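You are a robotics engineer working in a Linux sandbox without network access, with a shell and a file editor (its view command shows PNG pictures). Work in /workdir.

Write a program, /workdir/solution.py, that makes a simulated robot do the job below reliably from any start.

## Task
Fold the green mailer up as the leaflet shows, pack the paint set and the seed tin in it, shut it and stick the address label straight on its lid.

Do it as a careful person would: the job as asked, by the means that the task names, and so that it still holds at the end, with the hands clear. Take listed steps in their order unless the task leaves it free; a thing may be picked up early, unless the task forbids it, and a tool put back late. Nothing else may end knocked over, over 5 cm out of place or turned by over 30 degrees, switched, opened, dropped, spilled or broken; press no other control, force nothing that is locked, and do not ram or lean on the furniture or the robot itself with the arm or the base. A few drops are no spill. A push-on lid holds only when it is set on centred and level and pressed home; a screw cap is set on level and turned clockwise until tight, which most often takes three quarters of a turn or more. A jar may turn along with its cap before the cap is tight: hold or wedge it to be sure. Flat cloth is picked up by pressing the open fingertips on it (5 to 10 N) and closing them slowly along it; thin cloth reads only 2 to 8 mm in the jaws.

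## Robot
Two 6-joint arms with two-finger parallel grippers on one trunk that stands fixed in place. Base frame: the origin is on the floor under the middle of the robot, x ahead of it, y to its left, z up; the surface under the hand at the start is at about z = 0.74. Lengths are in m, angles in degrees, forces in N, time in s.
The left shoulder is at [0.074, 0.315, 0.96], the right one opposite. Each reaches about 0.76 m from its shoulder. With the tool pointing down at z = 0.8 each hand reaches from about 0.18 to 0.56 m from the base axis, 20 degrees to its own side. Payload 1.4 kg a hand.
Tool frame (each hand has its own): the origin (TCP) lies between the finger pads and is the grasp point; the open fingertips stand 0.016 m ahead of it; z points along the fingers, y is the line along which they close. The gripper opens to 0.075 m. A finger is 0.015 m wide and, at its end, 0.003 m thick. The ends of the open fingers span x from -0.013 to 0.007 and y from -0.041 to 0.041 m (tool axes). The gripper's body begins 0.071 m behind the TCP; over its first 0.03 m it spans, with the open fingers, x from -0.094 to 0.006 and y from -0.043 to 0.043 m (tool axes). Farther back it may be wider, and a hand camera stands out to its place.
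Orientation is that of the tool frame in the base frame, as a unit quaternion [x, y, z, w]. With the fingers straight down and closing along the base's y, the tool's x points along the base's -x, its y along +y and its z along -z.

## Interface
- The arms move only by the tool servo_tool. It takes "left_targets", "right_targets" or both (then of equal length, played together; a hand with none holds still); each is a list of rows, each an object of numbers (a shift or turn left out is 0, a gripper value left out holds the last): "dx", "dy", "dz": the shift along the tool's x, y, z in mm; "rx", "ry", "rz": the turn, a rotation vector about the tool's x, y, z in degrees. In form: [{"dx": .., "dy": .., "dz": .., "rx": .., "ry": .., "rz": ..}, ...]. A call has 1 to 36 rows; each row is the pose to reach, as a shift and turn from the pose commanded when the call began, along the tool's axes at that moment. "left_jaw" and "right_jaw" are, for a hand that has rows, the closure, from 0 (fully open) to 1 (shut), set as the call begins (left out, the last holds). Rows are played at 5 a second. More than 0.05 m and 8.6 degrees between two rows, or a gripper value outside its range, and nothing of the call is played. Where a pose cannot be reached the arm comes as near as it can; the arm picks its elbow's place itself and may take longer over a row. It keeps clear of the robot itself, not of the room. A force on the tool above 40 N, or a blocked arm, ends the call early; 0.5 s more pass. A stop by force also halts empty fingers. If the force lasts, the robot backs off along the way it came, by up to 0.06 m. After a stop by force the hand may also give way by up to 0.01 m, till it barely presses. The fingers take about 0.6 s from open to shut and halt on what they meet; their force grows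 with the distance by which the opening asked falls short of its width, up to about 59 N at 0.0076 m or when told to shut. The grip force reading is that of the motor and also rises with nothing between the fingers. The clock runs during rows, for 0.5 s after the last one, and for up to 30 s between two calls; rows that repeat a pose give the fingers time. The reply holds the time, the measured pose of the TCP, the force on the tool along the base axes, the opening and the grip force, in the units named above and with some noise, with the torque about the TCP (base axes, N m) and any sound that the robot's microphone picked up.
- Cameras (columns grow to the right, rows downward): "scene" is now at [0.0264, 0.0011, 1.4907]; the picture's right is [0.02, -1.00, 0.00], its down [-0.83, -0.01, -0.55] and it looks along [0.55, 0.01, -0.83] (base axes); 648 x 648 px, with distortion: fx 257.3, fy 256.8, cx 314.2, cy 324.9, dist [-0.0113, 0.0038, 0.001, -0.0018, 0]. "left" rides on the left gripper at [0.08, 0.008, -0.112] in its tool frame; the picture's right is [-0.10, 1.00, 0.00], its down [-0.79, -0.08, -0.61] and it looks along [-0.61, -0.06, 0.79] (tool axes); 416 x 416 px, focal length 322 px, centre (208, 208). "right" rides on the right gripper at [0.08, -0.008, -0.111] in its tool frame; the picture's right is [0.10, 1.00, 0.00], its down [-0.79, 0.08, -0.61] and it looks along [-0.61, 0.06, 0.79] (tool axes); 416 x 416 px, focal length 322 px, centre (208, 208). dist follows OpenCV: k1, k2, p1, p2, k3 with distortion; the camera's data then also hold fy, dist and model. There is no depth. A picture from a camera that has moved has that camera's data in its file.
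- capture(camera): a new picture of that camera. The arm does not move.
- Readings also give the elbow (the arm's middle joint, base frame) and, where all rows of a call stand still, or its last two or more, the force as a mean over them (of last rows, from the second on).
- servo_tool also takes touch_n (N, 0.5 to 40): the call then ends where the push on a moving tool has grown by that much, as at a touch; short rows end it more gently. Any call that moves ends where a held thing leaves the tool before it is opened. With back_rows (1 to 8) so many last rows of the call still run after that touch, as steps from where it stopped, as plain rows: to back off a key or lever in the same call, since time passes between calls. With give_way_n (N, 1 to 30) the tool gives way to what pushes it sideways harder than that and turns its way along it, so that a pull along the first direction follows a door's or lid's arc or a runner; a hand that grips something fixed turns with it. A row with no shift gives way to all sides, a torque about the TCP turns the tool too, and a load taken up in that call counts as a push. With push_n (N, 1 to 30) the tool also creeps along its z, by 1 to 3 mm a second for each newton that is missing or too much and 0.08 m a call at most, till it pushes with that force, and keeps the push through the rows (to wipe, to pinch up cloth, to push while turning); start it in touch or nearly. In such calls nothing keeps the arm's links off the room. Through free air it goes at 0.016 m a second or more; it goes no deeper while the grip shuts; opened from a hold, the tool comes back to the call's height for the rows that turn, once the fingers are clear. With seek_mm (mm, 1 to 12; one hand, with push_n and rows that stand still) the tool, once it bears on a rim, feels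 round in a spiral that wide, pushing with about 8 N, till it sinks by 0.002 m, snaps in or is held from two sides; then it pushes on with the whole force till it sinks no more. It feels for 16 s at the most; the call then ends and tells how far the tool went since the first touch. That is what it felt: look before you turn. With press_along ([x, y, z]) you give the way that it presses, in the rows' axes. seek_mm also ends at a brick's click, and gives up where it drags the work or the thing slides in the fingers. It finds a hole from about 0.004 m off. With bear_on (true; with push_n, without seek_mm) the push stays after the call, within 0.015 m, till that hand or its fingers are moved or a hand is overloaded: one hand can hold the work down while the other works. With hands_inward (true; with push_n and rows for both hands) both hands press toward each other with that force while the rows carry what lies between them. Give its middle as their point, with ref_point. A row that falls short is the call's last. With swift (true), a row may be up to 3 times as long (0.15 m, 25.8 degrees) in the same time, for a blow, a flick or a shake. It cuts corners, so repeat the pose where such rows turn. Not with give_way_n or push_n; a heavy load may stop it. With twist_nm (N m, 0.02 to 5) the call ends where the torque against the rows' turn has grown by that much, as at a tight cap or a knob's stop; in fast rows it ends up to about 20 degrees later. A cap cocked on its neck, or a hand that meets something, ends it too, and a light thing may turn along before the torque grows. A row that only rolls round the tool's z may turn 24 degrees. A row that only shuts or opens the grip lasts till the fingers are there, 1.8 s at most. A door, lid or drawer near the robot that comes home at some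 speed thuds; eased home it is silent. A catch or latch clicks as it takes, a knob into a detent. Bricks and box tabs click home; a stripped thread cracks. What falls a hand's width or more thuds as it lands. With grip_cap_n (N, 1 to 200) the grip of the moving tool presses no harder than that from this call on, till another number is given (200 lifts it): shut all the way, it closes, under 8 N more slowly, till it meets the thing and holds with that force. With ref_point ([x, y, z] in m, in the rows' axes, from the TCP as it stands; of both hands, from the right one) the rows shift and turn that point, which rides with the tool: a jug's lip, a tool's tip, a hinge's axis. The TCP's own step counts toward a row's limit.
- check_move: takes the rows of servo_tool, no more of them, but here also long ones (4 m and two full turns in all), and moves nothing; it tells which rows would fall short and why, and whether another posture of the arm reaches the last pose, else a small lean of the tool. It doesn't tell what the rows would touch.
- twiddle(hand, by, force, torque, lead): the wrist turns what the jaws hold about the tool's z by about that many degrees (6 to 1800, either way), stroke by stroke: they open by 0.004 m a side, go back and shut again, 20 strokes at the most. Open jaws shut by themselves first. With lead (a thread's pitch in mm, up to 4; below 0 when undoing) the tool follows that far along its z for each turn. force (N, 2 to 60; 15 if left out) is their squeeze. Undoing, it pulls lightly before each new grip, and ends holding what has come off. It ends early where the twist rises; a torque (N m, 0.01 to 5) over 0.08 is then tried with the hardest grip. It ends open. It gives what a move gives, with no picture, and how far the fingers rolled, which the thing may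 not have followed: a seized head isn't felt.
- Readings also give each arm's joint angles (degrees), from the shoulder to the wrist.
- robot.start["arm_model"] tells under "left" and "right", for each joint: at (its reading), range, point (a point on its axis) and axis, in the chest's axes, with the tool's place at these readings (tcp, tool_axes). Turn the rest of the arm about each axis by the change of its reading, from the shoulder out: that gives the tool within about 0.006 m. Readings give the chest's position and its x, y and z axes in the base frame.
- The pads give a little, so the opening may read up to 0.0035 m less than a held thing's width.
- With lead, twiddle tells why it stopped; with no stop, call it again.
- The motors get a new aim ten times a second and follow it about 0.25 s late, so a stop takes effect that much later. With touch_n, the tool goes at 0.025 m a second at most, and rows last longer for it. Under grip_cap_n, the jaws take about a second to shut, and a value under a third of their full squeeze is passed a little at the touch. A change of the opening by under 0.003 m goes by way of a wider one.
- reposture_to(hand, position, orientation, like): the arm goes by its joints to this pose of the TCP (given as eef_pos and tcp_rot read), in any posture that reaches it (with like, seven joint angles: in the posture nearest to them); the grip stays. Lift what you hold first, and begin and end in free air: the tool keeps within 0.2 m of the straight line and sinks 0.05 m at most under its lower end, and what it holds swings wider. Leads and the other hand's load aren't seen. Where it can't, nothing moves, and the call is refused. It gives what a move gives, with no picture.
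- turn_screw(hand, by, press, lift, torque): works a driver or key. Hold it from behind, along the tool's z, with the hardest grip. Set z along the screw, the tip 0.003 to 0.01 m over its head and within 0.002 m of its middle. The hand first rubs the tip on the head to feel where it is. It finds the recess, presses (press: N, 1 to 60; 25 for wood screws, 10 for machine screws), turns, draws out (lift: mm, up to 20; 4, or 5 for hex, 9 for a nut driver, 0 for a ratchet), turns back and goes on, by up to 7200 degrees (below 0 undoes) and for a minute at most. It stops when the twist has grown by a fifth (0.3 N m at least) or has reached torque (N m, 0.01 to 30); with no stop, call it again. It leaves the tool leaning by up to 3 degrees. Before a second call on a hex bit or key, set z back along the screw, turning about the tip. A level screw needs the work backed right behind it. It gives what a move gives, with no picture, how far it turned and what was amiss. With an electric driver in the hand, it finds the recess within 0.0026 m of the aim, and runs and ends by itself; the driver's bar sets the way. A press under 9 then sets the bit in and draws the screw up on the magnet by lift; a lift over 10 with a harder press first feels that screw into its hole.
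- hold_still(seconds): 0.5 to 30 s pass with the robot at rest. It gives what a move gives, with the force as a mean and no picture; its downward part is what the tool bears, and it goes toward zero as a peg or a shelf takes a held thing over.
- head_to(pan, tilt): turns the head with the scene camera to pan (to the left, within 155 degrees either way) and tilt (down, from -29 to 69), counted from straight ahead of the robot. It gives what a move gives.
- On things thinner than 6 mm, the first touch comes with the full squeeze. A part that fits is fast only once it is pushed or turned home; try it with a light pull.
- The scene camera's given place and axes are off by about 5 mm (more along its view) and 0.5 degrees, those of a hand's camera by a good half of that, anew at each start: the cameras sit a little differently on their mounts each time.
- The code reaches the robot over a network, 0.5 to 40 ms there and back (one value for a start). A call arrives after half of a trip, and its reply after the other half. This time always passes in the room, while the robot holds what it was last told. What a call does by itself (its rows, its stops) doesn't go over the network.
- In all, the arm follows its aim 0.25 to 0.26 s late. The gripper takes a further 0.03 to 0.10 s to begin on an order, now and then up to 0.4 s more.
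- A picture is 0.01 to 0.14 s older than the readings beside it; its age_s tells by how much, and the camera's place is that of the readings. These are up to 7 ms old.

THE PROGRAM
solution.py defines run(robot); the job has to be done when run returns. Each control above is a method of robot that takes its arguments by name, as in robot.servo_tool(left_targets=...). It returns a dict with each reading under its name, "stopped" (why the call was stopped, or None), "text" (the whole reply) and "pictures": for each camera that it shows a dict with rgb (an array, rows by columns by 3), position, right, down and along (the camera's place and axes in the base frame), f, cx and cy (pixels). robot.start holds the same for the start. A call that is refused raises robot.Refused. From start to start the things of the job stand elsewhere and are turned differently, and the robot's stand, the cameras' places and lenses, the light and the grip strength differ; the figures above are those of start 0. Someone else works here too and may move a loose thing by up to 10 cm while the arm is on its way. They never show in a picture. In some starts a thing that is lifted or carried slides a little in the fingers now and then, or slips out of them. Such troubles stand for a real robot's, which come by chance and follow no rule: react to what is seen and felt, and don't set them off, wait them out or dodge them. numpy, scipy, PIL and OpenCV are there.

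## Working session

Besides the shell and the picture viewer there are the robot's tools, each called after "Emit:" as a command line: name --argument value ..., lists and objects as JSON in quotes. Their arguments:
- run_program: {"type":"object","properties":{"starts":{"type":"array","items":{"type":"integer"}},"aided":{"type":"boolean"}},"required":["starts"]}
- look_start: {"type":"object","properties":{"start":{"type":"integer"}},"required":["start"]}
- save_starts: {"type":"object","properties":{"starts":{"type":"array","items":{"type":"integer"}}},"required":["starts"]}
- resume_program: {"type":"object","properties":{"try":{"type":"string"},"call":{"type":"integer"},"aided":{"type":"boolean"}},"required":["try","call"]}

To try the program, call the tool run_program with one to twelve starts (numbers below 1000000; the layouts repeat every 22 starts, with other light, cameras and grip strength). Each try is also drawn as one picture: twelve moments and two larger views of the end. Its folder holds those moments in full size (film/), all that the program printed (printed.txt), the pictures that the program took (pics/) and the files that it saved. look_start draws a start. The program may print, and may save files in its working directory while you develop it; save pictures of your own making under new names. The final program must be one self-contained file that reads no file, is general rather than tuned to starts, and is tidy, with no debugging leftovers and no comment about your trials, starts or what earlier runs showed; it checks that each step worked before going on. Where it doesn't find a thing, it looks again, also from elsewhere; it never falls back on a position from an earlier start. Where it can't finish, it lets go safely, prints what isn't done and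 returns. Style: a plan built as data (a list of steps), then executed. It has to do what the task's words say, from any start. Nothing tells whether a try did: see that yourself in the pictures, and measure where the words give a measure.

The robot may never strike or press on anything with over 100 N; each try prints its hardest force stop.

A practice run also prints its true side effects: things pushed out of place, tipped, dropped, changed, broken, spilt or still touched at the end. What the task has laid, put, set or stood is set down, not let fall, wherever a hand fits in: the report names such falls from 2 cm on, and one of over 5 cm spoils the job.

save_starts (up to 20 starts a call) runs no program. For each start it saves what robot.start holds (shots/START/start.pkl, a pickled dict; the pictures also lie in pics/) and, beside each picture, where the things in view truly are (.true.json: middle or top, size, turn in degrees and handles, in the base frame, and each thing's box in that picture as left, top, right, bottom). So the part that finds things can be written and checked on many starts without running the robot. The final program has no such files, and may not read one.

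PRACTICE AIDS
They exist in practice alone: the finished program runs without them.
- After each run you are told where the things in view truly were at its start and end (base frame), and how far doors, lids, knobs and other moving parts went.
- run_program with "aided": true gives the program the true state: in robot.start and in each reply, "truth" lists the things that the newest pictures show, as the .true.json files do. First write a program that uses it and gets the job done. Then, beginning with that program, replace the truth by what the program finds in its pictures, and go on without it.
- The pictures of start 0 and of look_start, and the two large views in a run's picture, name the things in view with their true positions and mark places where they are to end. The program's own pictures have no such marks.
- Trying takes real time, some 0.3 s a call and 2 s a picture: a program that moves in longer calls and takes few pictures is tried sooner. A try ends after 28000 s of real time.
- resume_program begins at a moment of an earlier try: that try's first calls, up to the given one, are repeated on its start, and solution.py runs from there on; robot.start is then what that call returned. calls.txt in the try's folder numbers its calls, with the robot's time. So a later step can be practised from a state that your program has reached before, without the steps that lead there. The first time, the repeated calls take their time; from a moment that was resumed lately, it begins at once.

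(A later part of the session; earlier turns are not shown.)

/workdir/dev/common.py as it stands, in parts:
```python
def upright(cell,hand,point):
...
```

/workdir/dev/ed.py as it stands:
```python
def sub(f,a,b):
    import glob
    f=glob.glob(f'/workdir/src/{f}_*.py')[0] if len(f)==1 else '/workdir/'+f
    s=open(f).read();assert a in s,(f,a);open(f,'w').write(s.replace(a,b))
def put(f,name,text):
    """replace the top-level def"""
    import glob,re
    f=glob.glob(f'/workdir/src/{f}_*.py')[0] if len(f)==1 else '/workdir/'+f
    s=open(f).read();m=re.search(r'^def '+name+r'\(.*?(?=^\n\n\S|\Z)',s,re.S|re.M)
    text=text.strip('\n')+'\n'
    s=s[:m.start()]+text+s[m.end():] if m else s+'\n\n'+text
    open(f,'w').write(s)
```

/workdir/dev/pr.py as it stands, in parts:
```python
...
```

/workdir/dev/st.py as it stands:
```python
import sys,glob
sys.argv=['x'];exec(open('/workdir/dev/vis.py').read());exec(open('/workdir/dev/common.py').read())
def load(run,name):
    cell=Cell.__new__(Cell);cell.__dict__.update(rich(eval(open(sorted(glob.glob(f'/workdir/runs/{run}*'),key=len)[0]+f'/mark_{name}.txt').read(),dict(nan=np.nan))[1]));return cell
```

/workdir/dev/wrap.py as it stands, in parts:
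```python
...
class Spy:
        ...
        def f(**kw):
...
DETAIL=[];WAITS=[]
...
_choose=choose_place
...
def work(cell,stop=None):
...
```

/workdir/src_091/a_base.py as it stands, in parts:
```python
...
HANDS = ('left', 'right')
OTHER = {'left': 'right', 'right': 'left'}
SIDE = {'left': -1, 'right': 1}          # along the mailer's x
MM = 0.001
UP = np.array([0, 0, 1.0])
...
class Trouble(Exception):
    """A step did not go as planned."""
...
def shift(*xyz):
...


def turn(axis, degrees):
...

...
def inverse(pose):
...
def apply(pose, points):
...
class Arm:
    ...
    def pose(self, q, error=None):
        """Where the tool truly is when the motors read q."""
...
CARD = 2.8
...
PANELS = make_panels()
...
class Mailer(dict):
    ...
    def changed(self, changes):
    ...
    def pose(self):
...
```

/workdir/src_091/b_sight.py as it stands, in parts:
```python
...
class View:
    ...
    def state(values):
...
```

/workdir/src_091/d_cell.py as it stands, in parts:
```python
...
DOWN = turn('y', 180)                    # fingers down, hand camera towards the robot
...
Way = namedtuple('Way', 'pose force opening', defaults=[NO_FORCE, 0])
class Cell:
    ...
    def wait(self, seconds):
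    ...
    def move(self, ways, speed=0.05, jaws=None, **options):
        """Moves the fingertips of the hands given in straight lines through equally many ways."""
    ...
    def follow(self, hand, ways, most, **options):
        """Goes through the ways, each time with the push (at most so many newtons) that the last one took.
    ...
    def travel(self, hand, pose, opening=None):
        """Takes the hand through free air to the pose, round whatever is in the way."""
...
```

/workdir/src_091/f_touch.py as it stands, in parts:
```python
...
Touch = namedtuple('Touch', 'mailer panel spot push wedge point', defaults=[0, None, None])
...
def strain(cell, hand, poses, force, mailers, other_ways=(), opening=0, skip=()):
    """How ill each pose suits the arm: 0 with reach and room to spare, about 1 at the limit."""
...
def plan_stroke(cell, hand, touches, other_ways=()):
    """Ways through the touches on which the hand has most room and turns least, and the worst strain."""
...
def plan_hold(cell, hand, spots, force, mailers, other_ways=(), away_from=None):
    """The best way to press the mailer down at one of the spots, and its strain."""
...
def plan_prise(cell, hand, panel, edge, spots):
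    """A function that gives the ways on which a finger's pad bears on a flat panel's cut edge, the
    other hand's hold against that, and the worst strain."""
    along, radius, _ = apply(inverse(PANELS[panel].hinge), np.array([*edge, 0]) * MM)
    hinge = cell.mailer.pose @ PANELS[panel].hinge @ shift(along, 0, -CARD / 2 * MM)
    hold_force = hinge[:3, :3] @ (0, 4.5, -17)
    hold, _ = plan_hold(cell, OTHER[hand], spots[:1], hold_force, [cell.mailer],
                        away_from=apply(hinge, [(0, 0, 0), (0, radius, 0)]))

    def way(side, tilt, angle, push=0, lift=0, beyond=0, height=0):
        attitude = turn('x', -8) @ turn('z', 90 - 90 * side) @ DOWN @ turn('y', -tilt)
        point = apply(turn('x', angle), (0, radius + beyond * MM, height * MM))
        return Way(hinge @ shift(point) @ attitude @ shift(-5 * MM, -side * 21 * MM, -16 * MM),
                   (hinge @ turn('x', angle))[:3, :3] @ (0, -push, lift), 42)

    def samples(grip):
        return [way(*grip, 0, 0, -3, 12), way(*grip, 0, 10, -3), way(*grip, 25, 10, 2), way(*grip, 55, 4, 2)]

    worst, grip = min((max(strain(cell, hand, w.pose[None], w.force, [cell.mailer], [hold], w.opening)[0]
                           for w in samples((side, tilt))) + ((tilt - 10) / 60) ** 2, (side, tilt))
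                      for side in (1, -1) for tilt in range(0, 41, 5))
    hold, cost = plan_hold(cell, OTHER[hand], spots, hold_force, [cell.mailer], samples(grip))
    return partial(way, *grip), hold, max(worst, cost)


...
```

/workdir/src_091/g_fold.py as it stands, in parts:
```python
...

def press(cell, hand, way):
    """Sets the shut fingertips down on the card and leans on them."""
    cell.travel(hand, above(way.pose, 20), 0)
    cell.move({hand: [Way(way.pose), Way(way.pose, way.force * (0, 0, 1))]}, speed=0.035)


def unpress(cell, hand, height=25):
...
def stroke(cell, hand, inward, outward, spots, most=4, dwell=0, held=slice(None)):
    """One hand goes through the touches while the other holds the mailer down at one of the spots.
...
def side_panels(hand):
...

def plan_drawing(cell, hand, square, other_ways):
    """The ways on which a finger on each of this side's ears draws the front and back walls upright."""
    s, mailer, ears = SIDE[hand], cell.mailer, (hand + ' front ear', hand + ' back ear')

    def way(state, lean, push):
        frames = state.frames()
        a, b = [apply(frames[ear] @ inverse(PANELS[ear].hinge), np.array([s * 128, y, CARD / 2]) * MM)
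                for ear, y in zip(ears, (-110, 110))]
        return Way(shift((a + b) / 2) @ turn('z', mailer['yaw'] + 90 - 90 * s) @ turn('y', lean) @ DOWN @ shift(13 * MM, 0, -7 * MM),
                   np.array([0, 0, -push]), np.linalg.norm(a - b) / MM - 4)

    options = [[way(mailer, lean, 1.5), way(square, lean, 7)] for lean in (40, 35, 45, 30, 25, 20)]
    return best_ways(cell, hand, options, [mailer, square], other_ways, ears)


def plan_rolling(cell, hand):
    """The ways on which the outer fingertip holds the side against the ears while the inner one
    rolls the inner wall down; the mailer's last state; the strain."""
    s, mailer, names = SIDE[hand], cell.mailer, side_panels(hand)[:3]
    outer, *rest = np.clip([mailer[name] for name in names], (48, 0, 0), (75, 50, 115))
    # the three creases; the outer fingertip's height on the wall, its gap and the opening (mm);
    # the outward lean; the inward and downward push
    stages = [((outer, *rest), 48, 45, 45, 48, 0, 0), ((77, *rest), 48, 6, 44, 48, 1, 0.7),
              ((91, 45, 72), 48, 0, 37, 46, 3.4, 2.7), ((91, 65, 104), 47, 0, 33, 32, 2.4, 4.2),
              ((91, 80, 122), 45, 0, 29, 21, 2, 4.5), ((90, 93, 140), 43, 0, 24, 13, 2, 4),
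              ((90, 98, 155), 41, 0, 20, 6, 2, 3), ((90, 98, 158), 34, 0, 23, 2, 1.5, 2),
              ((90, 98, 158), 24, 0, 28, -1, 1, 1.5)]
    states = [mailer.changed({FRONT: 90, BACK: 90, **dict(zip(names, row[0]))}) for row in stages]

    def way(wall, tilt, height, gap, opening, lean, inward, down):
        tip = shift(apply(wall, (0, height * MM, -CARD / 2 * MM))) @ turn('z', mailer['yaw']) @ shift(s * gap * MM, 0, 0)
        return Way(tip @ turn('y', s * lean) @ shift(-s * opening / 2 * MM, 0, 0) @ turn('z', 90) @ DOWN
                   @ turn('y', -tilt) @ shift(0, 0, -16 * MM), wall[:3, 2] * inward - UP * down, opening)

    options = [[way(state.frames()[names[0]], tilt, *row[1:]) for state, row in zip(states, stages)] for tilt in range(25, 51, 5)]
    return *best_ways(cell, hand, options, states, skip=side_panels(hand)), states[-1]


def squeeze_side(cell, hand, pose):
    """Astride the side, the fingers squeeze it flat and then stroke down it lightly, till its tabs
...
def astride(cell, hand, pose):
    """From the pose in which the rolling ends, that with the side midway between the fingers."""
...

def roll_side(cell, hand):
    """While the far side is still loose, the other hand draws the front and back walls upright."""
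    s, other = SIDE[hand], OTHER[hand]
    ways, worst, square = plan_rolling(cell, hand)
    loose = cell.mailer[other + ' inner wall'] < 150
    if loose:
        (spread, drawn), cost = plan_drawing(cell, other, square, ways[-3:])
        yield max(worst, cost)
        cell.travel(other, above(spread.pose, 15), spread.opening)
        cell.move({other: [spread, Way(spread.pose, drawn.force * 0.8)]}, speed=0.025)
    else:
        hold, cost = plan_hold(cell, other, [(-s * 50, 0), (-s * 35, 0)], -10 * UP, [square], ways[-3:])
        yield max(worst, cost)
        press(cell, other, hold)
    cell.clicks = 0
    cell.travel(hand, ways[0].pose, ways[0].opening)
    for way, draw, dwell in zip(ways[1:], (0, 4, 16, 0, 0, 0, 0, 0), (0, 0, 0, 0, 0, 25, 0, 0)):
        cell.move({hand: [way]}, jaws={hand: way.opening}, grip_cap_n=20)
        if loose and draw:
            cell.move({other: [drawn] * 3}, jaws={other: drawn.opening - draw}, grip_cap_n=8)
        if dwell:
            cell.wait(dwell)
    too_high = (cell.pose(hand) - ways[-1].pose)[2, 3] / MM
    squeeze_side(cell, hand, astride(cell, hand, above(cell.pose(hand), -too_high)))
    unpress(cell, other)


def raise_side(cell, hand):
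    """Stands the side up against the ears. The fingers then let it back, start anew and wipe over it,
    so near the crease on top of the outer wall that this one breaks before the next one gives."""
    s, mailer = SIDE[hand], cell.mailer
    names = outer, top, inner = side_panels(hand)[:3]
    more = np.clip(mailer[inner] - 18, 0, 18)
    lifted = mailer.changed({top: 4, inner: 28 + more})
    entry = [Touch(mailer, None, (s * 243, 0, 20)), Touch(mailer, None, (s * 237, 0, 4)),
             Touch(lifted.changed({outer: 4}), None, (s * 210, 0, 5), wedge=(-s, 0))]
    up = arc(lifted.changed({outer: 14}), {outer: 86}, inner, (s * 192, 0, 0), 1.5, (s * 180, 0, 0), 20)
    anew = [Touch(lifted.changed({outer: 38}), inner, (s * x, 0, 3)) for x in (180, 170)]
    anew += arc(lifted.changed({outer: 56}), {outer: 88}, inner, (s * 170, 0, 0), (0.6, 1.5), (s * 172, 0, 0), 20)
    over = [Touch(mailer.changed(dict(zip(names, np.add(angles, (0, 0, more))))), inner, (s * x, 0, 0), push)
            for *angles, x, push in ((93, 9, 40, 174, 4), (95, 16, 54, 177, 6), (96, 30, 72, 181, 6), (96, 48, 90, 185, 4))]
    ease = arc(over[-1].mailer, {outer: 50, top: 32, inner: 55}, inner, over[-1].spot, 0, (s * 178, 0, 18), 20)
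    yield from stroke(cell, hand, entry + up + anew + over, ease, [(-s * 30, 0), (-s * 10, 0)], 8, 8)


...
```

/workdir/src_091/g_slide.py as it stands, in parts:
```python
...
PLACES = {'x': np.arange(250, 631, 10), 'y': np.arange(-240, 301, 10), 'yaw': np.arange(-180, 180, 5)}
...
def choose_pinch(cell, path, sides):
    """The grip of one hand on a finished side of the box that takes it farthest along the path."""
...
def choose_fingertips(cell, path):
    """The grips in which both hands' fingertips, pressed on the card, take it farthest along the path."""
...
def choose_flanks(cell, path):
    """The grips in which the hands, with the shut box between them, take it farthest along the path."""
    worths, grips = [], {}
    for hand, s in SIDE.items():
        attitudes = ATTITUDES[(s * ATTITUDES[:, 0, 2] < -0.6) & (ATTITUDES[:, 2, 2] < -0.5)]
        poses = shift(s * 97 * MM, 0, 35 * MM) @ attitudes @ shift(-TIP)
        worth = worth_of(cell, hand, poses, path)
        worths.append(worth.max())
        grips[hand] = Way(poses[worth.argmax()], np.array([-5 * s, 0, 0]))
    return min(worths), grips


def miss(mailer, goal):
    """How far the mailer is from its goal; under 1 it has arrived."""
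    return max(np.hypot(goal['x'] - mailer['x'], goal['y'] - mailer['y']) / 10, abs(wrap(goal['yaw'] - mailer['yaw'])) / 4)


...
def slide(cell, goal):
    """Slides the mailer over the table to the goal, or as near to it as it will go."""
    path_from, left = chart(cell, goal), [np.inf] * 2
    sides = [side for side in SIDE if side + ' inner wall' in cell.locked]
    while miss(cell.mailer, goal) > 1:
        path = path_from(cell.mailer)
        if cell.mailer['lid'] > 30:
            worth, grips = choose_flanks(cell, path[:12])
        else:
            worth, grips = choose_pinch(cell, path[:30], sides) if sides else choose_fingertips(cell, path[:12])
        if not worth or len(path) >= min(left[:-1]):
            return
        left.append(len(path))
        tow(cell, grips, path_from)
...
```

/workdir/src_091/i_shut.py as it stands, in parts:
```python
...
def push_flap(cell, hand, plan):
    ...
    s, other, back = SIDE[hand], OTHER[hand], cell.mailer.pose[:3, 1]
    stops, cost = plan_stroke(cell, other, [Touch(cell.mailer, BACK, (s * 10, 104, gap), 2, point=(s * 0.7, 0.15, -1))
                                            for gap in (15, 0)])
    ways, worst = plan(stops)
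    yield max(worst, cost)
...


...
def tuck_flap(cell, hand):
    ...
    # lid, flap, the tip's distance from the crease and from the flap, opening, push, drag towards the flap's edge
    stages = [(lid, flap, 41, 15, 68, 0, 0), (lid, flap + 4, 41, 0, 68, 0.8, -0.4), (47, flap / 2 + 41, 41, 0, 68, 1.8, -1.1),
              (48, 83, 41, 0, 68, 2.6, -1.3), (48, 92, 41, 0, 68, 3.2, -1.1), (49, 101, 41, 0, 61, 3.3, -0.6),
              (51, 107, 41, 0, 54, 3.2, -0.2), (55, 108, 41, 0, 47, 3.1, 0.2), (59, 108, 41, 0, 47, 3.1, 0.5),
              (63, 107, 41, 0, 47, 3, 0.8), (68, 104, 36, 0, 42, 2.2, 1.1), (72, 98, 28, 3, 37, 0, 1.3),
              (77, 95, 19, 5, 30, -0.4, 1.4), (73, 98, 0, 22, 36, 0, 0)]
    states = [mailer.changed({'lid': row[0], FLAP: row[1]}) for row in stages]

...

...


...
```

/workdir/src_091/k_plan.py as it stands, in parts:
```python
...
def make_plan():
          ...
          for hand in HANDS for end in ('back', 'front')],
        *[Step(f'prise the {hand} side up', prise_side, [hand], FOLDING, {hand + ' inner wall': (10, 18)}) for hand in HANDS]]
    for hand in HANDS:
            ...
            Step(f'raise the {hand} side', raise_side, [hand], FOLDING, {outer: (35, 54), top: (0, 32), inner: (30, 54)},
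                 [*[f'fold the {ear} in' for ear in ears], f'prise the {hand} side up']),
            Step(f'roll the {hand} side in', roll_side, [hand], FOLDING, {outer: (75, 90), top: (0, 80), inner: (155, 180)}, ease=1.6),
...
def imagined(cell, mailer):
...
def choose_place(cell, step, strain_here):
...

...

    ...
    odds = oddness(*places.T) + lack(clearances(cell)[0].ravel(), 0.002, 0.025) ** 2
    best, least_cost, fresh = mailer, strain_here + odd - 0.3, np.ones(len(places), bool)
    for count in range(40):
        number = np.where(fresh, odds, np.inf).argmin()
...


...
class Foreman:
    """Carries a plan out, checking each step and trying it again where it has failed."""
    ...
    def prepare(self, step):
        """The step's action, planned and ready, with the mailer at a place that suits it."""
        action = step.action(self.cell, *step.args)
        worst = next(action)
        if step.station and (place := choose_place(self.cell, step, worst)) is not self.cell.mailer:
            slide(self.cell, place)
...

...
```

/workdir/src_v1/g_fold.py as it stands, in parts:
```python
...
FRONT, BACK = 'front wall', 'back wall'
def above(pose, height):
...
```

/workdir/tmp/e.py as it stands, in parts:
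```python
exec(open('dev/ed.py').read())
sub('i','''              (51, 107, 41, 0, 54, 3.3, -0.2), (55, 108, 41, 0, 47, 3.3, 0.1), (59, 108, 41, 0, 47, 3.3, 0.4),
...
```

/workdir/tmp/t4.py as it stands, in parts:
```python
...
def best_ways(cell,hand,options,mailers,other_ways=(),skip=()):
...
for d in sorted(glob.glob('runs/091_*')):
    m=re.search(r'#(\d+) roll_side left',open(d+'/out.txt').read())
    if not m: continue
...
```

```bash
cd /workdir; cat > tmp/e1.py <<'E'
exec(open('dev/ed.py').read())
G='src/g_fold.py'
put(G,'plan_drawing','''def plan_brace(cell, hand, push, other_ways):
    """The ways on which the hand first holds the mailer and then braces it, for the far side to be folded.
    While its own side is still loose, a finger on each of its ears draws the front and back walls upright."""
    s, mailer, ears = SIDE[hand], cell.mailer, (hand + ' front ear', hand + ' back ear')
    square = mailer.changed({FRONT: 90, BACK: 90})
    if mailer[hand + ' inner wall'] > 150:
        hold, cost = plan_hold(cell, hand, [(s * 50, 0), (s * 35, 0)], -(push + 3) * UP, [square], other_ways)
        return (hold, hold), cost

    def way(state, lean, skew, newtons, narrower):
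        frames = state.frames()
        a, b = [apply(frames[ear] @ inverse(PANELS[ear].hinge), np.array([s * 128, y, CARD / 2]) * MM)
                for ear, y in zip(ears, (-110, 110))]
        return Way(shift((a + b) / 2) @ turn('z', mailer['yaw'] + 90 - (90 - skew) * s) @ turn('y', lean) @ DOWN
                   @ shift(13 * MM, 0, -7 * MM), -newtons * UP, np.linalg.norm(a - b) / MM - narrower)

    options = [[way(mailer, lean, skew, 5.6, 4), way(square, lean, skew, push, 12)]
               for lean in (45, 40, 35, 30) for skew in (0, 8, 16)]
    return best_ways(cell, hand, options, [mailer, square], other_ways, ears)
''')
put(G,'press','''def press(cell, hand, way):
    """Sets the fingers down on the card and leans on them."""
    cell.travel(hand, above(way.pose, 20), way.opening)
    cell.move({hand: [Way(way.pose), Way(way.pose, way.force * (0, 0, 1))]}, speed=0.035)
''')
sub(G,'''((91, 65, 104), 47, 0, 33, 32, 2.4, 4.2),
              ((91, 80, 122), 45, 0, 29, 21, 2, 4.5), ((90, 93, 140), 43, 0, 24, 13, 2, 4),
              ((90, 98, 155), 41, 0, 20, 6, 2, 3), ((90, 98, 158), 34, 0, 23, 2, 1.5, 2),
              ((90, 98, 158), 24, 0, 28, -1, 1, 1.5)]''','''((91, 65, 104), 47, 0, 31, 32, 2.4, 4.5),
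              ((91, 80, 119), 42, 0, 34.5, 19, 1.8, 5), ((90, 93, 134), 32, 0, 38, 10, 1.3, 5),
              ((90, 98, 146), 28, 0, 33, 4, 1.3, 4), ((90, 98, 157), 23, 0, 27, 1, 1.3, 3),
              ((90, 98, 158), 24, 0, 27, -1, 1, 1.5)]''')
put(G,'roll_side','''def roll_side(cell, hand):
    """Rolls the inner wall down, with more push where the hand stays too high, and squeezes it flat."""
    other = OTHER[hand]
    ways, worst = plan_rolling(cell, hand)
    (hold, brace), cost = plan_brace(cell, other, 7, ways[-4:])
    yield max(worst, cost)
    press(cell, other, hold)
    cell.clicks, extra = 0, 0
    cell.travel(hand, ways[0].pose, ways[0].opening)
    for stage, way in enumerate(ways[1:], 1):
        cell.move({hand: [Way(way.pose, way.force - extra * UP)]}, jaws={hand: way.opening}, grip_cap_n=20)
        if stage in (2, 3):
            cell.move({other: [brace] * 4}, jaws={other: brace.opening}, grip_cap_n=8)
        if way is ways[-2]:
            cell.wait(25)
        too_high = (cell.pose(hand) - way.pose)[2, 3] / MM
        extra = np.clip(extra + too_high / 7, -2, 5) if stage > 2 else 0
    if too_high > 14:
        raise Trouble('the inner wall will not go down')
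    squeeze_side(cell, hand, astride(cell, hand, above(cell.pose(hand), -too_high)))
    unpress(cell, other)
''')
sub(G,"return *best_ways(cell, hand, options, states, skip=side_panels(hand)), states[-1]","return best_ways(cell, hand, options, states, skip=side_panels(hand))")
sub(G,"rolls the inner wall down; the mailer's last state; the strain.","rolls the inner wall down, and their strain.")
sub(G,'''    s, mailer = SIDE[hand], cell.mailer
    names = outer, top, inner''','''    s, other, mailer = SIDE[hand], OTHER[hand], cell.mailer
    names = outer, top, inner''')
sub(G,"{outer: 88}, inner, (s * 170","{outer: 90}, inner, (s * 170")
sub(G,'''(96, 48, 90, 185, 4))]''','''(96, 48, 90, 185, 4),
                                     (95, 58, 102, 186, 4))]''')
sub(G,'''    yield from stroke(cell, hand, entry + up + anew + over, ease, [(-s * 30, 0), (-s * 10, 0)], 8, 8)
''','''    ways, worst = plan_stroke(cell, hand, entry + up + anew + over + ease)
    (hold, brace), cost = plan_brace(cell, other, 12, ways[-10::2])
    yield max(worst, cost)
    press(cell, other, hold)
    cell.travel(hand, ways[0].pose, 0)
    cell.follow(hand, ways[1:-len(over + ease)], 8)
    cell.move({other: [brace] * 5}, jaws={other: brace.opening}, grip_cap_n=8)
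    cell.follow(hand, ways[-len(over + ease):-len(ease)], 8)
    cell.wait(8)
    cell.move({hand: ways[-len(ease):]}, speed=0.08)
    unpress(cell, other)
''')
# tuck
sub('i','''(47, flap / 2 + 41, 41, 0, 68, 1.8, -1.1),
              (48, 83, 41, 0, 68, 2.6, -1.3), (48, 92, 41, 0, 68, 3.2, -1.1), (49, 101, 41, 0, 61, 3.3, -0.6),
              (51, 107, 41, 0, 54, 3.2, -0.2), (55, 108, 41, 0, 47, 3.1, 0.2), (59, 108, 41, 0, 47, 3.1, 0.5),
              (63, 107, 41, 0, 47, 3, 0.8), (68, 104, 36, 0, 42, 2.2, 1.1), (72, 98, 28, 3, 37, 0, 1.3),
              (77, 95, 19, 5, 30, -0.4, 1.4), (73, 98, 0, 22, 36, 0, 0)]''','''(45, flap / 2 + 41, 42, 0, 68, 1.8, -1.1),
              (45, 83, 42, 0, 68, 2.6, -1.3), (44, 92, 42, 0, 68, 3.2, -1.1), (43, 101, 41, 0, 68, 3.3, -0.7),
              (43, 108, 41, 0, 61, 3.2, -0.3), (48, 108, 41, 0, 54, 3.2, -0.2), (53, 108, 41, 0, 47, 3.1, 0.1),
              (58, 108, 41, 0, 47, 3.1, 0.5), (63, 107, 41, 0, 47, 3, 0.8), (68, 104, 36, 0, 42, 2.2, 1.1),
              (72, 98, 28, 3, 37, 0, 1.3), (77, 95, 19, 5, 30, -0.4, 1.4), (73, 98, 0, 22, 36, 0, 0)]''')
sub('i',"[(lid, flap, 41, 15, 68, 0, 0), (lid, flap + 4, 41, 0, 68","[(lid, flap, 43, 15, 68, 0, 0), (lid, flap + 4, 43, 0, 68")
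sub('i','''    stops, cost = plan_stroke(cell, other, [Touch(cell.mailer, BACK, (s * 10, 104, gap), 2, point=(s * 0.7, 0.15, -1))
                                            for gap in (15, 0)])
''','''    stops, cost = plan_stroke(cell, other, [Touch(cell.mailer, BACK, (s * 10, 104, gap), 2, point=(s * 0.7, 0.15, -1))
                                            for gap in (15, 0)], plan([])[0][1:8:2])
''')
E
python3 tmp/e1.py; cat dev/vis.py | head; python3 tmp/t4.py; python3 tmp/t1.py 091_start21 091_start7 091_start1 091_start12 | grep -v '^  '
```

```text
import sys,glob,pickle,time
exec(''.join(open(f).read() for f in sorted(glob.glob('/workdir/src/*.py')))+open('/workdir/dev/wrap.py').read())
def groups(run):
    P=pickle.load(open(glob.glob(f'/workdir/runs/{run}*')[0]+'/views.pkl','rb'));G={}
    for p in P:
        if 'watch' in p: G.setdefault(p['watch'],[]).append(p)
    return G
def mk(p):
    v=View(p['picture'],p['pose'],p['balls']);v.joints=None if p['cam']=='scene' else 1;return v
def truth(g):
0 [394, 21, -94]   l [4] [4.5 3.8 2.  0.7 0.2 0.6]   r [0] [1.1 1.3 2.7 1.2 1.4 2.3 1.4 1.3 1.9 1.4 1.1 1.6]
1 [379, 50, -91]   l [4] [5.  3.9 2.3 0.9 0.6 1. ]   r [1] [1.4 1.1 2.4 1.5 1.3 2.1 1.7 1.3 1.8 9.  1.2 1.5]
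10 [389, -25, -85]   l [3] [4.5 3.8 2.  0.6 1.  9. ]   r [0] [0.1 0.9 2.3 0.2 1.  2.  0.3 0.9 1.7 0.4 0.9 1.6]
11 [377, -42, -94]   l [4] [4.8 3.6 1.7 0.5 0.2 0.6]   r [0] [0.4 0.9 2.4 0.6 1.1 2.2 0.8 1.  1.8 0.9 0.9 1.5]
12 [419, -10, -90]   l [4] [5.5 3.4 1.5 0.4 0.2 0.6]   r [0] [0.2 1.  2.5 0.5 1.2 2.3 0.6 1.1 2.  0.7 1.  1.7]
16 [399, -11, -95]   l [4] [4.4 3.8 1.9 0.6 0.2 0.6]   r [0] [0.7 1.  2.5 0.9 1.2 2.2 1.1 1.1 1.8 1.2 1.  1.5]
19 [398, -12, -90]   l [4] [4.8 4.  2.2 0.8 0.3 0.7]   r [0] [0.2 0.9 2.3 0.4 1.1 2.1 0.5 1.  1.8 0.6 0.9 1.5]
21 [400, -11, -90]   l [4] [4.7 4.  2.1 0.7 0.2 0.6]   r [0] [0.7 1.  2.4 0.9 1.1 2.1 1.  1.1 1.8 1.2 1.  1.6]
4 [405, 63, -98]   l [4] [5.1 3.5 1.6 0.4 0.2 0.6]   r [11] [9.  9.  3.1 9.  9.  2.9 9.  9.  2.7 9.  9.  2.4]
5 [385, 20, -103]   l [4] [5.1 3.8 2.3 0.9 0.2 0.6]   r [1] [9.  1.9 2.3 9.  2.1 2.3 9.  2.1 2.  9.  2.1 1.7]
7 [398, 30, -96]   l [4] [5.3 3.8 2.5 1.  0.2 0.6]   r [1] [9.  1.5 2.4 9.  1.8 2.3 9.  1.8 2.  9.  1.8 1.7]
[ 0. 99.  0. 99.  0. 99.  0. 99.  0. 99.] [ 0  0  0  0 10  0  0  0 13  0]
Traceback (most recent call last):
  File "/workdir/tmp/t1.py", line 22, in <module>
    cell=load(run,mk);print(run,next(tuck_flap(cell,'left')))
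                                ~~~~^^^^^^^^^^^^^^^^^^^^^^^^
  File "<string>", line 1921, in tuck_flap
  File "<string>", line 1865, in push_flap
  File "/workdir/tmp/t1.py", line 15, in best_ways
    ap=min(cell.apart({hand:q,OTHER[hand]:o.joints(w.pose)},{hand:way.opening,OTHER[hand]:0}) for w in other_ways)
ValueError: min() iterable argument is empty
```

```bash
cd /workdir; cat > tmp/e2.py <<'E'
exec(open('dev/ed.py').read())
G='src/g_fold.py'
sub(G,"for lean in (45, 40, 35, 30) for skew in (0, 8, 16)]","for lean in (45, 40, 35, 30) for skew in (0, 4, 8, 12, 16)]")
sub('k','''    best, least_cost, fresh = mailer, strain_here + odd - 0.3, np.ones(len(places), bool)
''','''    best, least_cost, fresh = mailer, strain_here + odd - 0.3, miss(mailer, dict(zip(PLACES, places.T))) > 1.3
''')
sub('src/g_slide.py',"return max(np.hypot(goal['x']","return np.maximum(np.hypot(goal['x']")
sub('src/g_slide.py','''        if cell.mailer['lid'] > 30:
            worth, grips = choose_flanks(cell, path[:12])
        else:
            worth, grips = choose_pinch(cell, path[:30], sides) if sides else choose_fingertips(cell, path[:12])
''','''        worth, grips = choose_pinch(cell, path[:30], sides) if sides else choose_fingertips(cell, path[:12])
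        if cell.mailer['lid'] > 30 or len(sides) > 1 and not worth:
            worth, grips = choose_flanks(cell, path[:12])
''')
sub('src/g_slide.py',"with the shut box between them","with the box between them")
sub('k','''        action = step.action(self.cell, *step.args)
        worst = next(action)
        if step.station and''','''        action = step.action(self.cell, *step.args)
        worst, step = next(action), step._replace(ease=step.ease / (1 + self.failures[step.what]))
        if step.station and''')
E
python3 tmp/e2.py; sed -i 's/for w in other_ways)$/for w in other_ways or [Way(cell.aimed(OTHER[hand]))])/' tmp/t1.py; python3 tmp/t1.py 091_start21 091_start7 091_start1 091_start12 | grep -v '^  '; python3 dev/pr.py 091 | cut -c1-200;  python3 dev/pr.py 087 | cut -c1-200
```

```text
[ 0. 99.  0. 99.  0. 99.  0. 99.  0. 99.] [ 0  0  0  0 10  0  0  0 13  0]
[ 0.5 99.   0.1 99.   2.5 99.   0.1 99.   0.1 99. ] [6 0 6 0 5 0 6 0 6 0]
091_start21 0.874964956165251
[ 0.  99.   0.   2.   0.1 99.   0.   1.8  0.1  1.7] [ 0  0  0  8 13  0 13  8 13  8]
[ 0.2 99.   0.2  2.   1.2 99.   0.1  1.8  0.1  1.7] [ 6  0  6  8  6  0  6  8 13  8]
091_start7 0.6525864272694193
[ 0. 99.  0. 99.  0. 99.  0. 99.  0. 99.] [ 0  0  0  0 10  0  0  0  0  0]
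[ 0.6 99.   0.1 99.   3.1 99.   0.1 99.   0.1 99. ] [6 0 6 0 6 0 6 0 6 0]
091_start1 1.0186183317482247
[ 0. 99.  0. 99.  0. 99.  0. 99.  0. 99.] [ 0  0  0  0 10  0  0  0  0  0]
[ 0.6 99.   0.2 99.   2.9 99.   0.1 99.   0.1 99. ] [6 0 6 0 6 0 6 0 6 0]
091_start12 1.0374767922523838
091/0 11 [lean36@-79 cam@-96] 220,7 F2,-12 | 217,6 F7,-11 | 193,11 F12,-8 | 141,61 F0,-1 2 FAILED
091/0 15 [lean31@-76 cam@-95] 220,6 F1,-9 | 217,6 F6,-9 | 193,12 F12,-7 | 144,62 F1,-1 None FAILED
091/0 19 [lean31@-76 cam@-95] 220,6 F1,-7 | 216,6 F6,-7 | 193,11 F12,-7 | 174,57 F8,-6 50 
091/1 47 [lean31@-76 cam@-95] 222,6 F1,-6 | 218,5 F6,-6 | 195,7 F11,-3 | 183,47 F9,-4 38 
091/10 -30 [lean13@-52 cam@-91] 218,6 F0,-4 | 202,7 F3,-2 | 195,8 F11,-2 | 178,51 F10,-5 44 
091/11 -42 [lean13@-52 cam@-91] 219,6 F0,-5 | 206,6 F3,-3 | 198,9 F11,-2 | 183,51 F10,-5 43 
091/12 -10 [lean13@-52 cam@-91] 218,6 F0,-4 | 202,6 F3,-3 | 199,8 F11,-2 | 183,50 F10,-4 45 
091/15 30 [lean41@-81 cam@-97] 210,14 F1,-10 | 193,11 F1,-3 | 141,36 F2,-2 | 217,30 F0,-4 None FAILED
091/15 28 [lean41@-81 cam@-97] 210,15 F1,-11 | 191,11 F0,-2 | 140,37 F1,-1 | 217,31 F0,-5 None FAILED
091/15 28 [lean41@-81 cam@-97] 210,14 F1,-12 | 192,12 F0,-0 | 140,37 F0,0 | 217,30 F0,-4 None FAILED
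091/15 28 [lean41@-81 cam@-97] 210,13 F1,-9 | 191,11 F0,-1 | 140,35 F0,0 | 217,29 F0,-3 None FAILED
091/16 -13 [lean26@-73 cam@-94] 220,6 F1,-6 | 216,5 F6,-7 | 196,9 F12,-5 | 150,55 F1,-1 None FAILED
091/16 -11 [lean26@-73 cam@-94] 220,6 F1,-6 | 202,7 F3,-4 | 197,9 F12,-4 | 160,54 F4,-1 62 
091/19 -12 [lean13@-52 cam@-91] 219,6 F0,-4 | 201,7 F3,-3 | 198,7 F11,-1 | 183,49 F10,-4 42 
091/21 -11 [lean13@-52 cam@-91] 219,5 F0,-4 | 201,6 F2,-3 | 197,7 F11,-2 | 182,49 F10,-5 43 
091/4 60 [lean41@-81 cam@-97] 220,8 F2,-11 | 215,8 F6,-10 | 196,11 F12,-6 | 180,55 F9,-5 46 
091/5 20 [lean26@-73 cam@-94] 220,9 F2,-9 | 210,9 F4,-6 | 197,10 F11,-2 | 184,51 F10,-4 40 
091/7 30 [lean13@-52 cam@-91] 220,5 F0,-4 | 201,6 F2,-2 | 197,7 F11,-1 | 183,49 F10,-4 43 
087/11 -38 [lean13@-52 cam@-91] 218,5 F4,-5 | 196,9 F11,-3 | 181,51 F10,-5 | 222,24 F0,0 43 
087/13 10 [lean41@-81 cam@-97] 221,12 F7,-20 | 142,31 F2,-3 | 101,49 F0,-1 | 209,32 F2,-1 None FAILED
087/13 7 [lean41@-81 cam@-97] 223,12 F8,-20 | 141,28 F0,0 | 96,43 F0,1 | 209,33 F1,-4 None FAILED
087/13 7 [lean41@-81 cam@-97] 221,12 F7,-20 | 196,9 F13,-8 | 180,53 F9,-6 | 220,24 F0,-2 45 
087/14 -42 [lean21@-69 cam@-93] 216,8 F5,-8 | 199,10 F12,-5 | 182,54 F9,-5 | 221,24 F0,2 46 
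087/17 2 [lean36@-79 cam@-96] 215,7 F4,-8 | 197,10 F12,-6 | 180,55 F9,-7 | 221,25 F0,1 46 
087/18 80 [lean31@-76 cam@-95] 218,7 F5,-12 | 195,11 F13,-7 | 138,72 F2,-2 | 222,25 F0,2 None FAILED
087/18 80 [lean41@-81 cam@-97] 219,7 F6,-12 | 195,11 F12,-5 | 177,57 F10,-7 | 222,25 F0,2 48 
087/2 51 [lean36@-79 cam@-96] 216,6 F4,-7 | 197,9 F12,-4 | 182,50 F9,-5 | 222,25 F0,1 43 
087/20 -34 [lean36@-79 cam@-96] 213,7 F4,-9 | 198,9 F12,-6 | 157,55 F4,-4 | 221,26 F0,0 6 
087/3 -35 [lean13@-52 cam@-91] 215,8 F4,-7 | 148,23 F1,-2 | 102,46 F0,-1 | 222,25 F0,0 None FAILED
087/3 -35 [lean13@-52 cam@-91] 213,8 F4,-7 | 148,23 F1,-2 | 103,45 F0,0 | 222,25 F0,-0 None FAILED
087/3 -36 [lean13@-52 cam@-91] 212,7 F3,-6 | 197,9 F11,-2 | 181,52 F10,-6 | 223,23 F0,2 45 
087/5 10 [lean26@-73 cam@-94] 220,7 F5,-10 | 195,10 F11,-3 | 181,53 F10,-5 | 223,25 F0,1 43 
087/6 -35 [lean17@-63 cam@-92] 217,6 F4,-7 | 198,9 F12,-3 | 183,52 F9,-5 | 221,23 F0,2 44 
087/8 -17 [lean26@-73 cam@-94] 216,8 F4,-8 | 198,10 F12,-4 | 182,54 F9,-5 | 222,24 F0,2 47 
087/9 50 [lean21@-69 cam@-93] 220,6 F4,-9 | 198,10 F11,-3 | 129,73 F0,-0 | 223,25 F0,1 2 FAILED
087/9 55 [lean26@-73 cam@-94] 216,6 F4,-8 | 196,11 F12,-4 | 143,68 F3,-2 | 222,26 F0,-0 70 
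```

```bash
cd /workdir; cat > tmp/e3.py <<'E'
exec(open('dev/ed.py').read())
G='src/g_fold.py'
sub('f',"((tilt - 10) / 60) ** 2","((tilt - 10) * radius / 1.8) ** 2")
E
python3 tmp/e3.py; cat > tmp/t5.py <<'E'
import sys;ARGS=sys.argv[1:]
exec(open('/workdir/dev/st.py').read())
import re
S={s.what:s for s in make_plan()}
def tilt(cell,hand,f):
    T=[]
    global plan_prise
    o=plan_prise
    def p(*a):
        r=o(*a);T.append(r[0].args);return r
    plan_prise=p;c=next(f(cell,hand));plan_prise=o
    return round(c,2),T[0]
for d in sorted(glob.glob(f'runs/{ARGS[0]}_*')):
    t=open(d+'/out.txt').read()
    for hand in ARGS[2:]:
        m=re.search(rf'#(\d+) prise_side {hand}',t)
        if not m: continue
        cell=load(d[5:],m[1]);step=S[f'prise the {hand} side up']._replace(ease=float(ARGS[1]));c=tilt(cell,hand,prise_side)
        p=_choose(cell,step,c[0])
        print(d[14:],hand[0],[round(cell.mailer[k]) for k in PLACES],*c,*([] if p is cell.mailer else ['->',[round(p[k]) for k in PLACES],*tilt(imagined(cell,p),hand,prise_side)]),end=' | ')
    print()
E
export OMP_NUM_THREADS=1; python3 tmp/t5.py 091 0.7 left right > tmp/o1 & python3 tmp/t5.py 087 0.7 left right > tmp/o2; wait; cat tmp/o1 tmp/o2
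```

```text
0 l [391, 11, -95] 0.07 (1, 10) | 0 r [391, 11, -95] 1.29 (-1, 30) -> [400, 30, -100] 0.65 (-1, 20) | 
1 l [378, 47, -91] 0.05 (1, 10) | 1 r [378, 47, -91] 0.72 (-1, 30) | 
10 l [389, -30, -85] 0.09 (1, 10) | 10 r [389, -30, -85] 0.09 (-1, 10) | 
11 l [377, -42, -94] 0.09 (1, 10) | 11 r [377, -42, -94] 0.13 (-1, 10) | 
12 l [418, -10, -90] 0.14 (1, 10) | 12 r [418, -10, -90] 0.17 (-1, 10) | 
15 l [387, 28, -73] 0.2 (1, 10) | 15 r [387, 28, -73] 3.33 (-1, 5) -> [420, 50, -95] 0.5 (-1, 25) | 
16 l [397, -12, -95] 0.38 (1, 10) | 16 r [398, -13, -95] 0.34 (-1, 20) | 
19 l [398, -12, -90] 0.08 (1, 10) | 19 r [398, -12, -90] 0.08 (-1, 10) | 
21 l [399, -11, -90] 0.07 (1, 10) | 21 r [399, -11, -90] 0.07 (-1, 10) | 
4 l [373, 32, -84] 0.07 (1, 10) | 4 r [373, 32, -84] 6.09 (-1, 40) -> [410, 60, -80] 0.77 (-1, 0) | 
5 l [407, 30, -68] 0.22 (1, 10) | 5 r [407, 29, -68] 2.05 (-1, 0) -> [390, 20, -105] 0.39 (-1, 20) | 
7 l [398, 30, -96] 0.09 (1, 10) | 7 r [398, 30, -96] 0.13 (-1, 10) | 
11 l [390, -37, -97] 0.1 (1, 10) | 11 r [390, -38, -97] 0.15 (-1, 10) | 
13 l [383, -8, -89] 0.25 (1, 10) | 13 r [383, -8, -89] 2.09 (-1, 25) -> [400, 20, -100] 0.31 (-1, 20) | 
14 l [380, -42, -95] 0.08 (1, 10) | 14 r [380, -42, -95] 0.2 (-1, 20) | 
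17 l [376, 2, -83] 0.1 (1, 10) | 17 r [376, 2, -83] 0.74 (-1, 30) -> [400, -10, -95] 0.32 (-1, 20) | 
18 l [400, 69, -90] 0.13 (1, 10) | 18 r [400, 69, -90] 5.54 (-1, 40) -> [390, 30, -110] 0.78 (-1, 15) | 
2 l [397, 51, -82] 0.16 (1, 10) | 2 r [397, 51, -82] 0.76 (-1, 30) -> [400, -10, -95] 0.32 (-1, 20) | 
20 l [386, -34, -94] 0.08 (1, 10) | 20 r [385, -34, -94] 0.98 (-1, 35) -> [400, -10, -90] 0.2 (-1, 15) | 
3 l [391, -35, -95] 0.07 (1, 10) | 3 r [391, -35, -95] 0.1 (-1, 10) | 
5 l [413, 31, -69] 0.27 (1, 10) | 5 r [414, 31, -70] 2.13 (-1, 0) -> [390, 10, -105] 0.49 (-1, 20) | 
6 l [387, -34, -95] 0.09 (1, 10) | 6 r [388, -35, -96] 0.15 (-1, 15) | 
8 l [388, -17, -95] 0.08 (1, 10) | 8 r [388, -17, -95] 0.26 (-1, 20) | 
9 l [399, 108, -85] 0.21 (1, 10) | 9 r [399, 108, -85] 2.2 (-1, 40) -> [380, 60, -95] 0.53 (-1, 25) | 
```

```bash
cd /workdir; cat > tmp/e3.py <<'E'
exec(open('dev/ed.py').read())
sub('k',"""FOLDING, {hand + ' inner wall': (10, 18)}) for hand in HANDS]]""","""FOLDING, {hand + ' inner wall': (10, 18)}, ease=0.7)
          for hand in HANDS]]""")
sub('k',"""f'prise the {hand} side up']),""","""f'prise the {hand} side up'], ease=1.4),""")
E
python3 tmp/e3.py; cat > dev/c2.py <<'E'
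def main(cell):
    DETAIL.extend(['raise_side','roll_side','seat_side'])
    Foreman.TRIES=1
    work(cell,"click the right")
E
cat dev/sim.py; cat dev/build.py; OMP_NUM_THREADS=1 timeout 500 python3 dev/sim.py all 11; grep -v '^[0-9]* #' tmp/sim11.txt | cut -c1-120 | tail -40
```

```text
"""Blind dry run over layouts."""
import sys,os,glob
os.chdir('/workdir/tmp')
exec(''.join(open(f).read() for f in sorted(glob.glob('/workdir/src/*.py')))+open('/workdir/dev/wrap.py').read())
plan_pair=_pp;Cell.move=_move;Cell.wait=_wait
LAY=rich(eval(open('/workdir/dev/layouts.txt').read()))
class Fake:
    class Refused(Exception): pass
    def __init__(s):
        s.start=pickle.load(open('/workdir/shots/16/start.pkl','rb'));s.t=0;s.start.pop('truth',None)
        s.P={h:Arm(h).read_pose(PARK[h]) for h in HANDS};s.w={h:.075 for h in HANDS};s.start.update(s.rep())
    def rep(s):
        o=dict(t=s.t,text='',stopped=None)
        for h in HANDS: o.update({h+'_eef_pos':s.P[h][:3,3],h+'_tcp_rot':Rotation.from_matrix(s.P[h][:3,:3]).as_quat(),h+'_grip_width':s.w[h],h+'_joint angles':[0]*7})
        return o
    def check_move(s,**k): return dict(text='')
    def hold_still(s,seconds): s.t+=seconds;cell.clicks+=1;return s.rep()
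    def reposture_to(s,**k): return s.rep()
    def head_to(s,**k): return s.rep()
    def servo_tool(s,**k):
        for h in HANDS:
            if h+'_targets' in k:
                r=list(k[h+'_targets'][-1].values());s.P[h]=s.P[h]@rigid(np.array(r[:3])/1000,r[3:]);n=len(k[h+'_targets']);assert np.isfinite(r).all()
            if h+'_jaw' in k: s.w[h]=0.075*(1-k[h+'_jaw']) or (NOW[0]=='pack' and ('grip_cap_n' in k or h in cell.taken_from))*SIZES[PAINTS if cell.packed else TIN][1]
        s.t+=n*0.2+0.5;return s.rep()
Cell.joints=lambda s,h:s.aim[h] if h in s.aim else PARK[h]
Cell.push=lambda s,h:s.force[h]
class V: pose=np.eye(4)
Cell.look=lambda s,c:V()
def observe(cell,views=None,hidden=()): return 0
def find_thing(view,name,top,reach):
    if name==LABEL and NOW[0]=='press_label': return Block(shift(top)@turn('z',cell.mailer['yaw']),SIZES[name])
    return cell.blocks.get(name) or Block(shift(top)@shift(0,0,-SIZES[name][2]/2),SIZES[name])
def find_label(*a): return {LABEL:cell.blocks[LABEL]}
def survey(cell):
    yield 0
    cell.mailer=L['mailer'];cell.blocks.update(L['blocks']);cell.table_edge=L['edge']
def calibrate(cell,h): yield 0
_ch=chart
def chart(cell,goal):
    f=_ch(cell,goal)
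    def g(m): p=f(m);AH[:]=[p[3]];return p
    return g
AH=[]
def fit_mailer(v,m,c): return AH.pop() if AH and sys._getframe(1).f_code.co_name=='tow' else m
for n in sys.argv[2:]:
    L=LAY[int(n)];cell=Cell(Spy(Fake()));sys.stdout=open(f'sim{n}.txt','w',buffering=1)
    if sys.argv[1]=='late':
        perform(survey(cell));P=make_plan();k=[s.what for s in P].index('find the seed tin')
        cell.mailer=Mailer(x=max(410,L['edge']*1000+100),y=(L['blocks'][BOARD].top[1]+L['blocks'][LABEL].top[1])*300-20,yaw=-90)
        for s in P[:k]: cell.mailer.update({a:u for a,(_,u) in s.creases.items()})
        cell.boss=[{s.what for s in P[:k]},set(),P[k].what]
    try: work(cell,sys.argv[1] if sys.argv[1] not in('late','all') else None)
    except Exception: traceback.print_exc(file=sys.stdout)
import sys,glob
# build.py experiment [run mark]...
src=''.join(open(f).read() for f in sorted(glob.glob('/workdir/src/*.py')))
marks=[]
for r,m in zip(sys.argv[2::2],sys.argv[3::2]):
    d=sorted(glob.glob(f'/workdir/runs/{r}*'))[0];mark=open(f'{d}/mark_{m}.txt').read();print(d.split('/')[-1],'call',mark[1:mark.index(',')]);marks.append(mark)
open('/workdir/solution.py','w').write(src+open('/workdir/dev/wrap.py').read()+f'\nnan=np.nan\nMARKS=[{",".join(marks)}]\nMARK=MARKS[0] if MARKS else None\n'+open('/workdir/dev/common.py').read()+open(f'/workdir/dev/{sys.argv[1]}.py').read())
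compile(open('/workdir/solution.py').read(),'s','exec')
== 599s #388 prise_side left 
  strain 0.2 
== 649s #422 prise_side right 
  strain 0.2 
== 699s #456 raise_side left 
  strain 0.4 
== 767s #515 roll_side left 
  strain 0.4 
== 849s #566 seat_side left 
== 877s #581 raise_side right 
  strain 1.2 
== 944s #640 roll_side right 
  strain 1.6 (1s)
== 1013s #687 seat_side right 
== 1038s #702 locate left seed tin 
== 1047s #706 pack left seed tin 
  strain 0.6 
== 1097s #742 locate left paint set 
== 1105s #746 draw_nearer left paint set 
== 1131s #756 pack left paint set 
  strain 0.8 
== 1178s #790 fold_wing left 
  strain 0.7 
== 1238s #835 fold_wing right 
  strain 0.7 
== 1299s #880 fold_flap left 
  strain 0.4 
== 1362s #909 lower_lid left 
  strain 0.3 
== 1402s #936 curl_flap left 
  strain 0.6 
== 1433s #976 tuck_flap left 
  strain 1.4 
== 1463s #1016 press_lid left 
== 1509s #1035 locate_label right 
== 1515s #1039 stick_label right 
  strain 0.9 
== 1572s #1073 press_label 
  strain 0.0 
ALL DONE 1645 cpu 270
```

```bash
cd /workdir; cat > tmp/t6.py <<'E'
import sys;ARGS=sys.argv[1:]
exec(open('/workdir/dev/st.py').read())
import re
plan_pair=_pp
for d in sorted(glob.glob(f'runs/{ARGS[0]}_*')):
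    t=open(d+'/out.txt').read()
    print(d[14:],end=' ')
    for f in ('raise_side','roll_side'):
      for hand in HANDS:
        m=re.search(rf'#(\d+) {f} {hand}.*?\n  strain (\S+)',t,re.S)
        if not m: continue
        cell=load(d[5:],m[1])
        print(f[:5],hand[0],m[2],round(next(globals()[f](cell,hand)),1),end=' | ')
    print()
E
export OMP_NUM_THREADS=1; python3 tmp/t6.py 091 > tmp/o1 & python3 tmp/t6.py 087 > tmp/o2; wait; cat tmp/o1 tmp/o2
```

```text
0 raise l 0.3 1.0 | roll_ l 1.1 0.9 | 
1 raise l 0.5 1.2 | raise r 1.2 1.2 | roll_ l 1.4 1.0 | roll_ r 1.4 1.4 | 
10 raise l 0.2 0.2 | raise r 1.6 1.6 | roll_ l 0.7 0.6 | roll_ r 1.5 1.5 | 
11 raise l 0.3 0.5 | roll_ l 0.4 0.4 | 
12 raise l 0.3 0.4 | raise r 0.7 0.9 | roll_ l 0.2 0.2 | roll_ r 1.4 1.4 | 
15 
16 raise l 0.3 0.8 | raise r 0.6 0.9 | roll_ l 0.7 0.6 | roll_ r 1.4 1.4 | 
19 raise l 0.2 0.3 | roll_ l 0.3 0.3 | 
21 raise l 0.2 0.7 | raise r 1.2 1.2 | roll_ l 0.7 0.6 | roll_ r 1.4 1.4 | 
4 raise l 0.3 2.5 | raise r 5.1 5.1 | roll_ l 99.0 2.4 | roll_ r 1.5 1.5 | 
5 raise l 0.5 1.6 | roll_ l 99.0 1.9 | 
7 raise l 0.3 1.6 | raise r 0.6 0.7 | roll_ l 99.0 1.5 | roll_ r 1.3 1.3 | 
11 raise l 0.3 0.8 | roll_ l 0.8 0.7 | 
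13 raise l 0.3 0.7 | roll_ l 0.7 0.7 | 
14 raise l 0.2 0.6 | raise r 0.7 0.7 | roll_ l 0.5 0.5 | roll_ r 1.6 1.6 | 
17 raise l 0.3 0.4 | raise r 1.1 1.2 | roll_ l 0.5 0.5 | roll_ r 1.4 1.4 | 
18 raise l 0.4 2.8 | raise r 5.3 5.3 | roll_ l 99.0 2.8 | roll_ r 5.4 5.4 | 
2 raise l 0.3 0.6 | raise r 1.4 1.4 | roll_ l 0.8 0.8 | roll_ r 1.7 1.7 | 
20 raise l 0.3 0.3 | raise r 1.2 1.2 | roll_ l 0.3 0.3 | roll_ r 1.5 1.4 | 
3 raise l 0.2 0.7 | raise r 0.7 0.9 | roll_ l 0.6 0.5 | roll_ r 1.6 1.6 | 
5 raise l 0.5 1.7 | 
6 raise l 0.2 0.9 | roll_ l 0.7 0.7 | 
8 raise l 0.2 0.8 | raise r 0.8 0.8 | roll_ l 0.9 0.7 | roll_ r 1.6 1.6 | 
9 raise l 0.2 99.0 | raise r 6.2 6.2 | roll_ l 99.0 99.0 | roll_ r 1.5 1.5 | 
```

```bash
cd /workdir; python3 dev/build.py c2 091_start11 632
```

```text
091_start11 call 632
```

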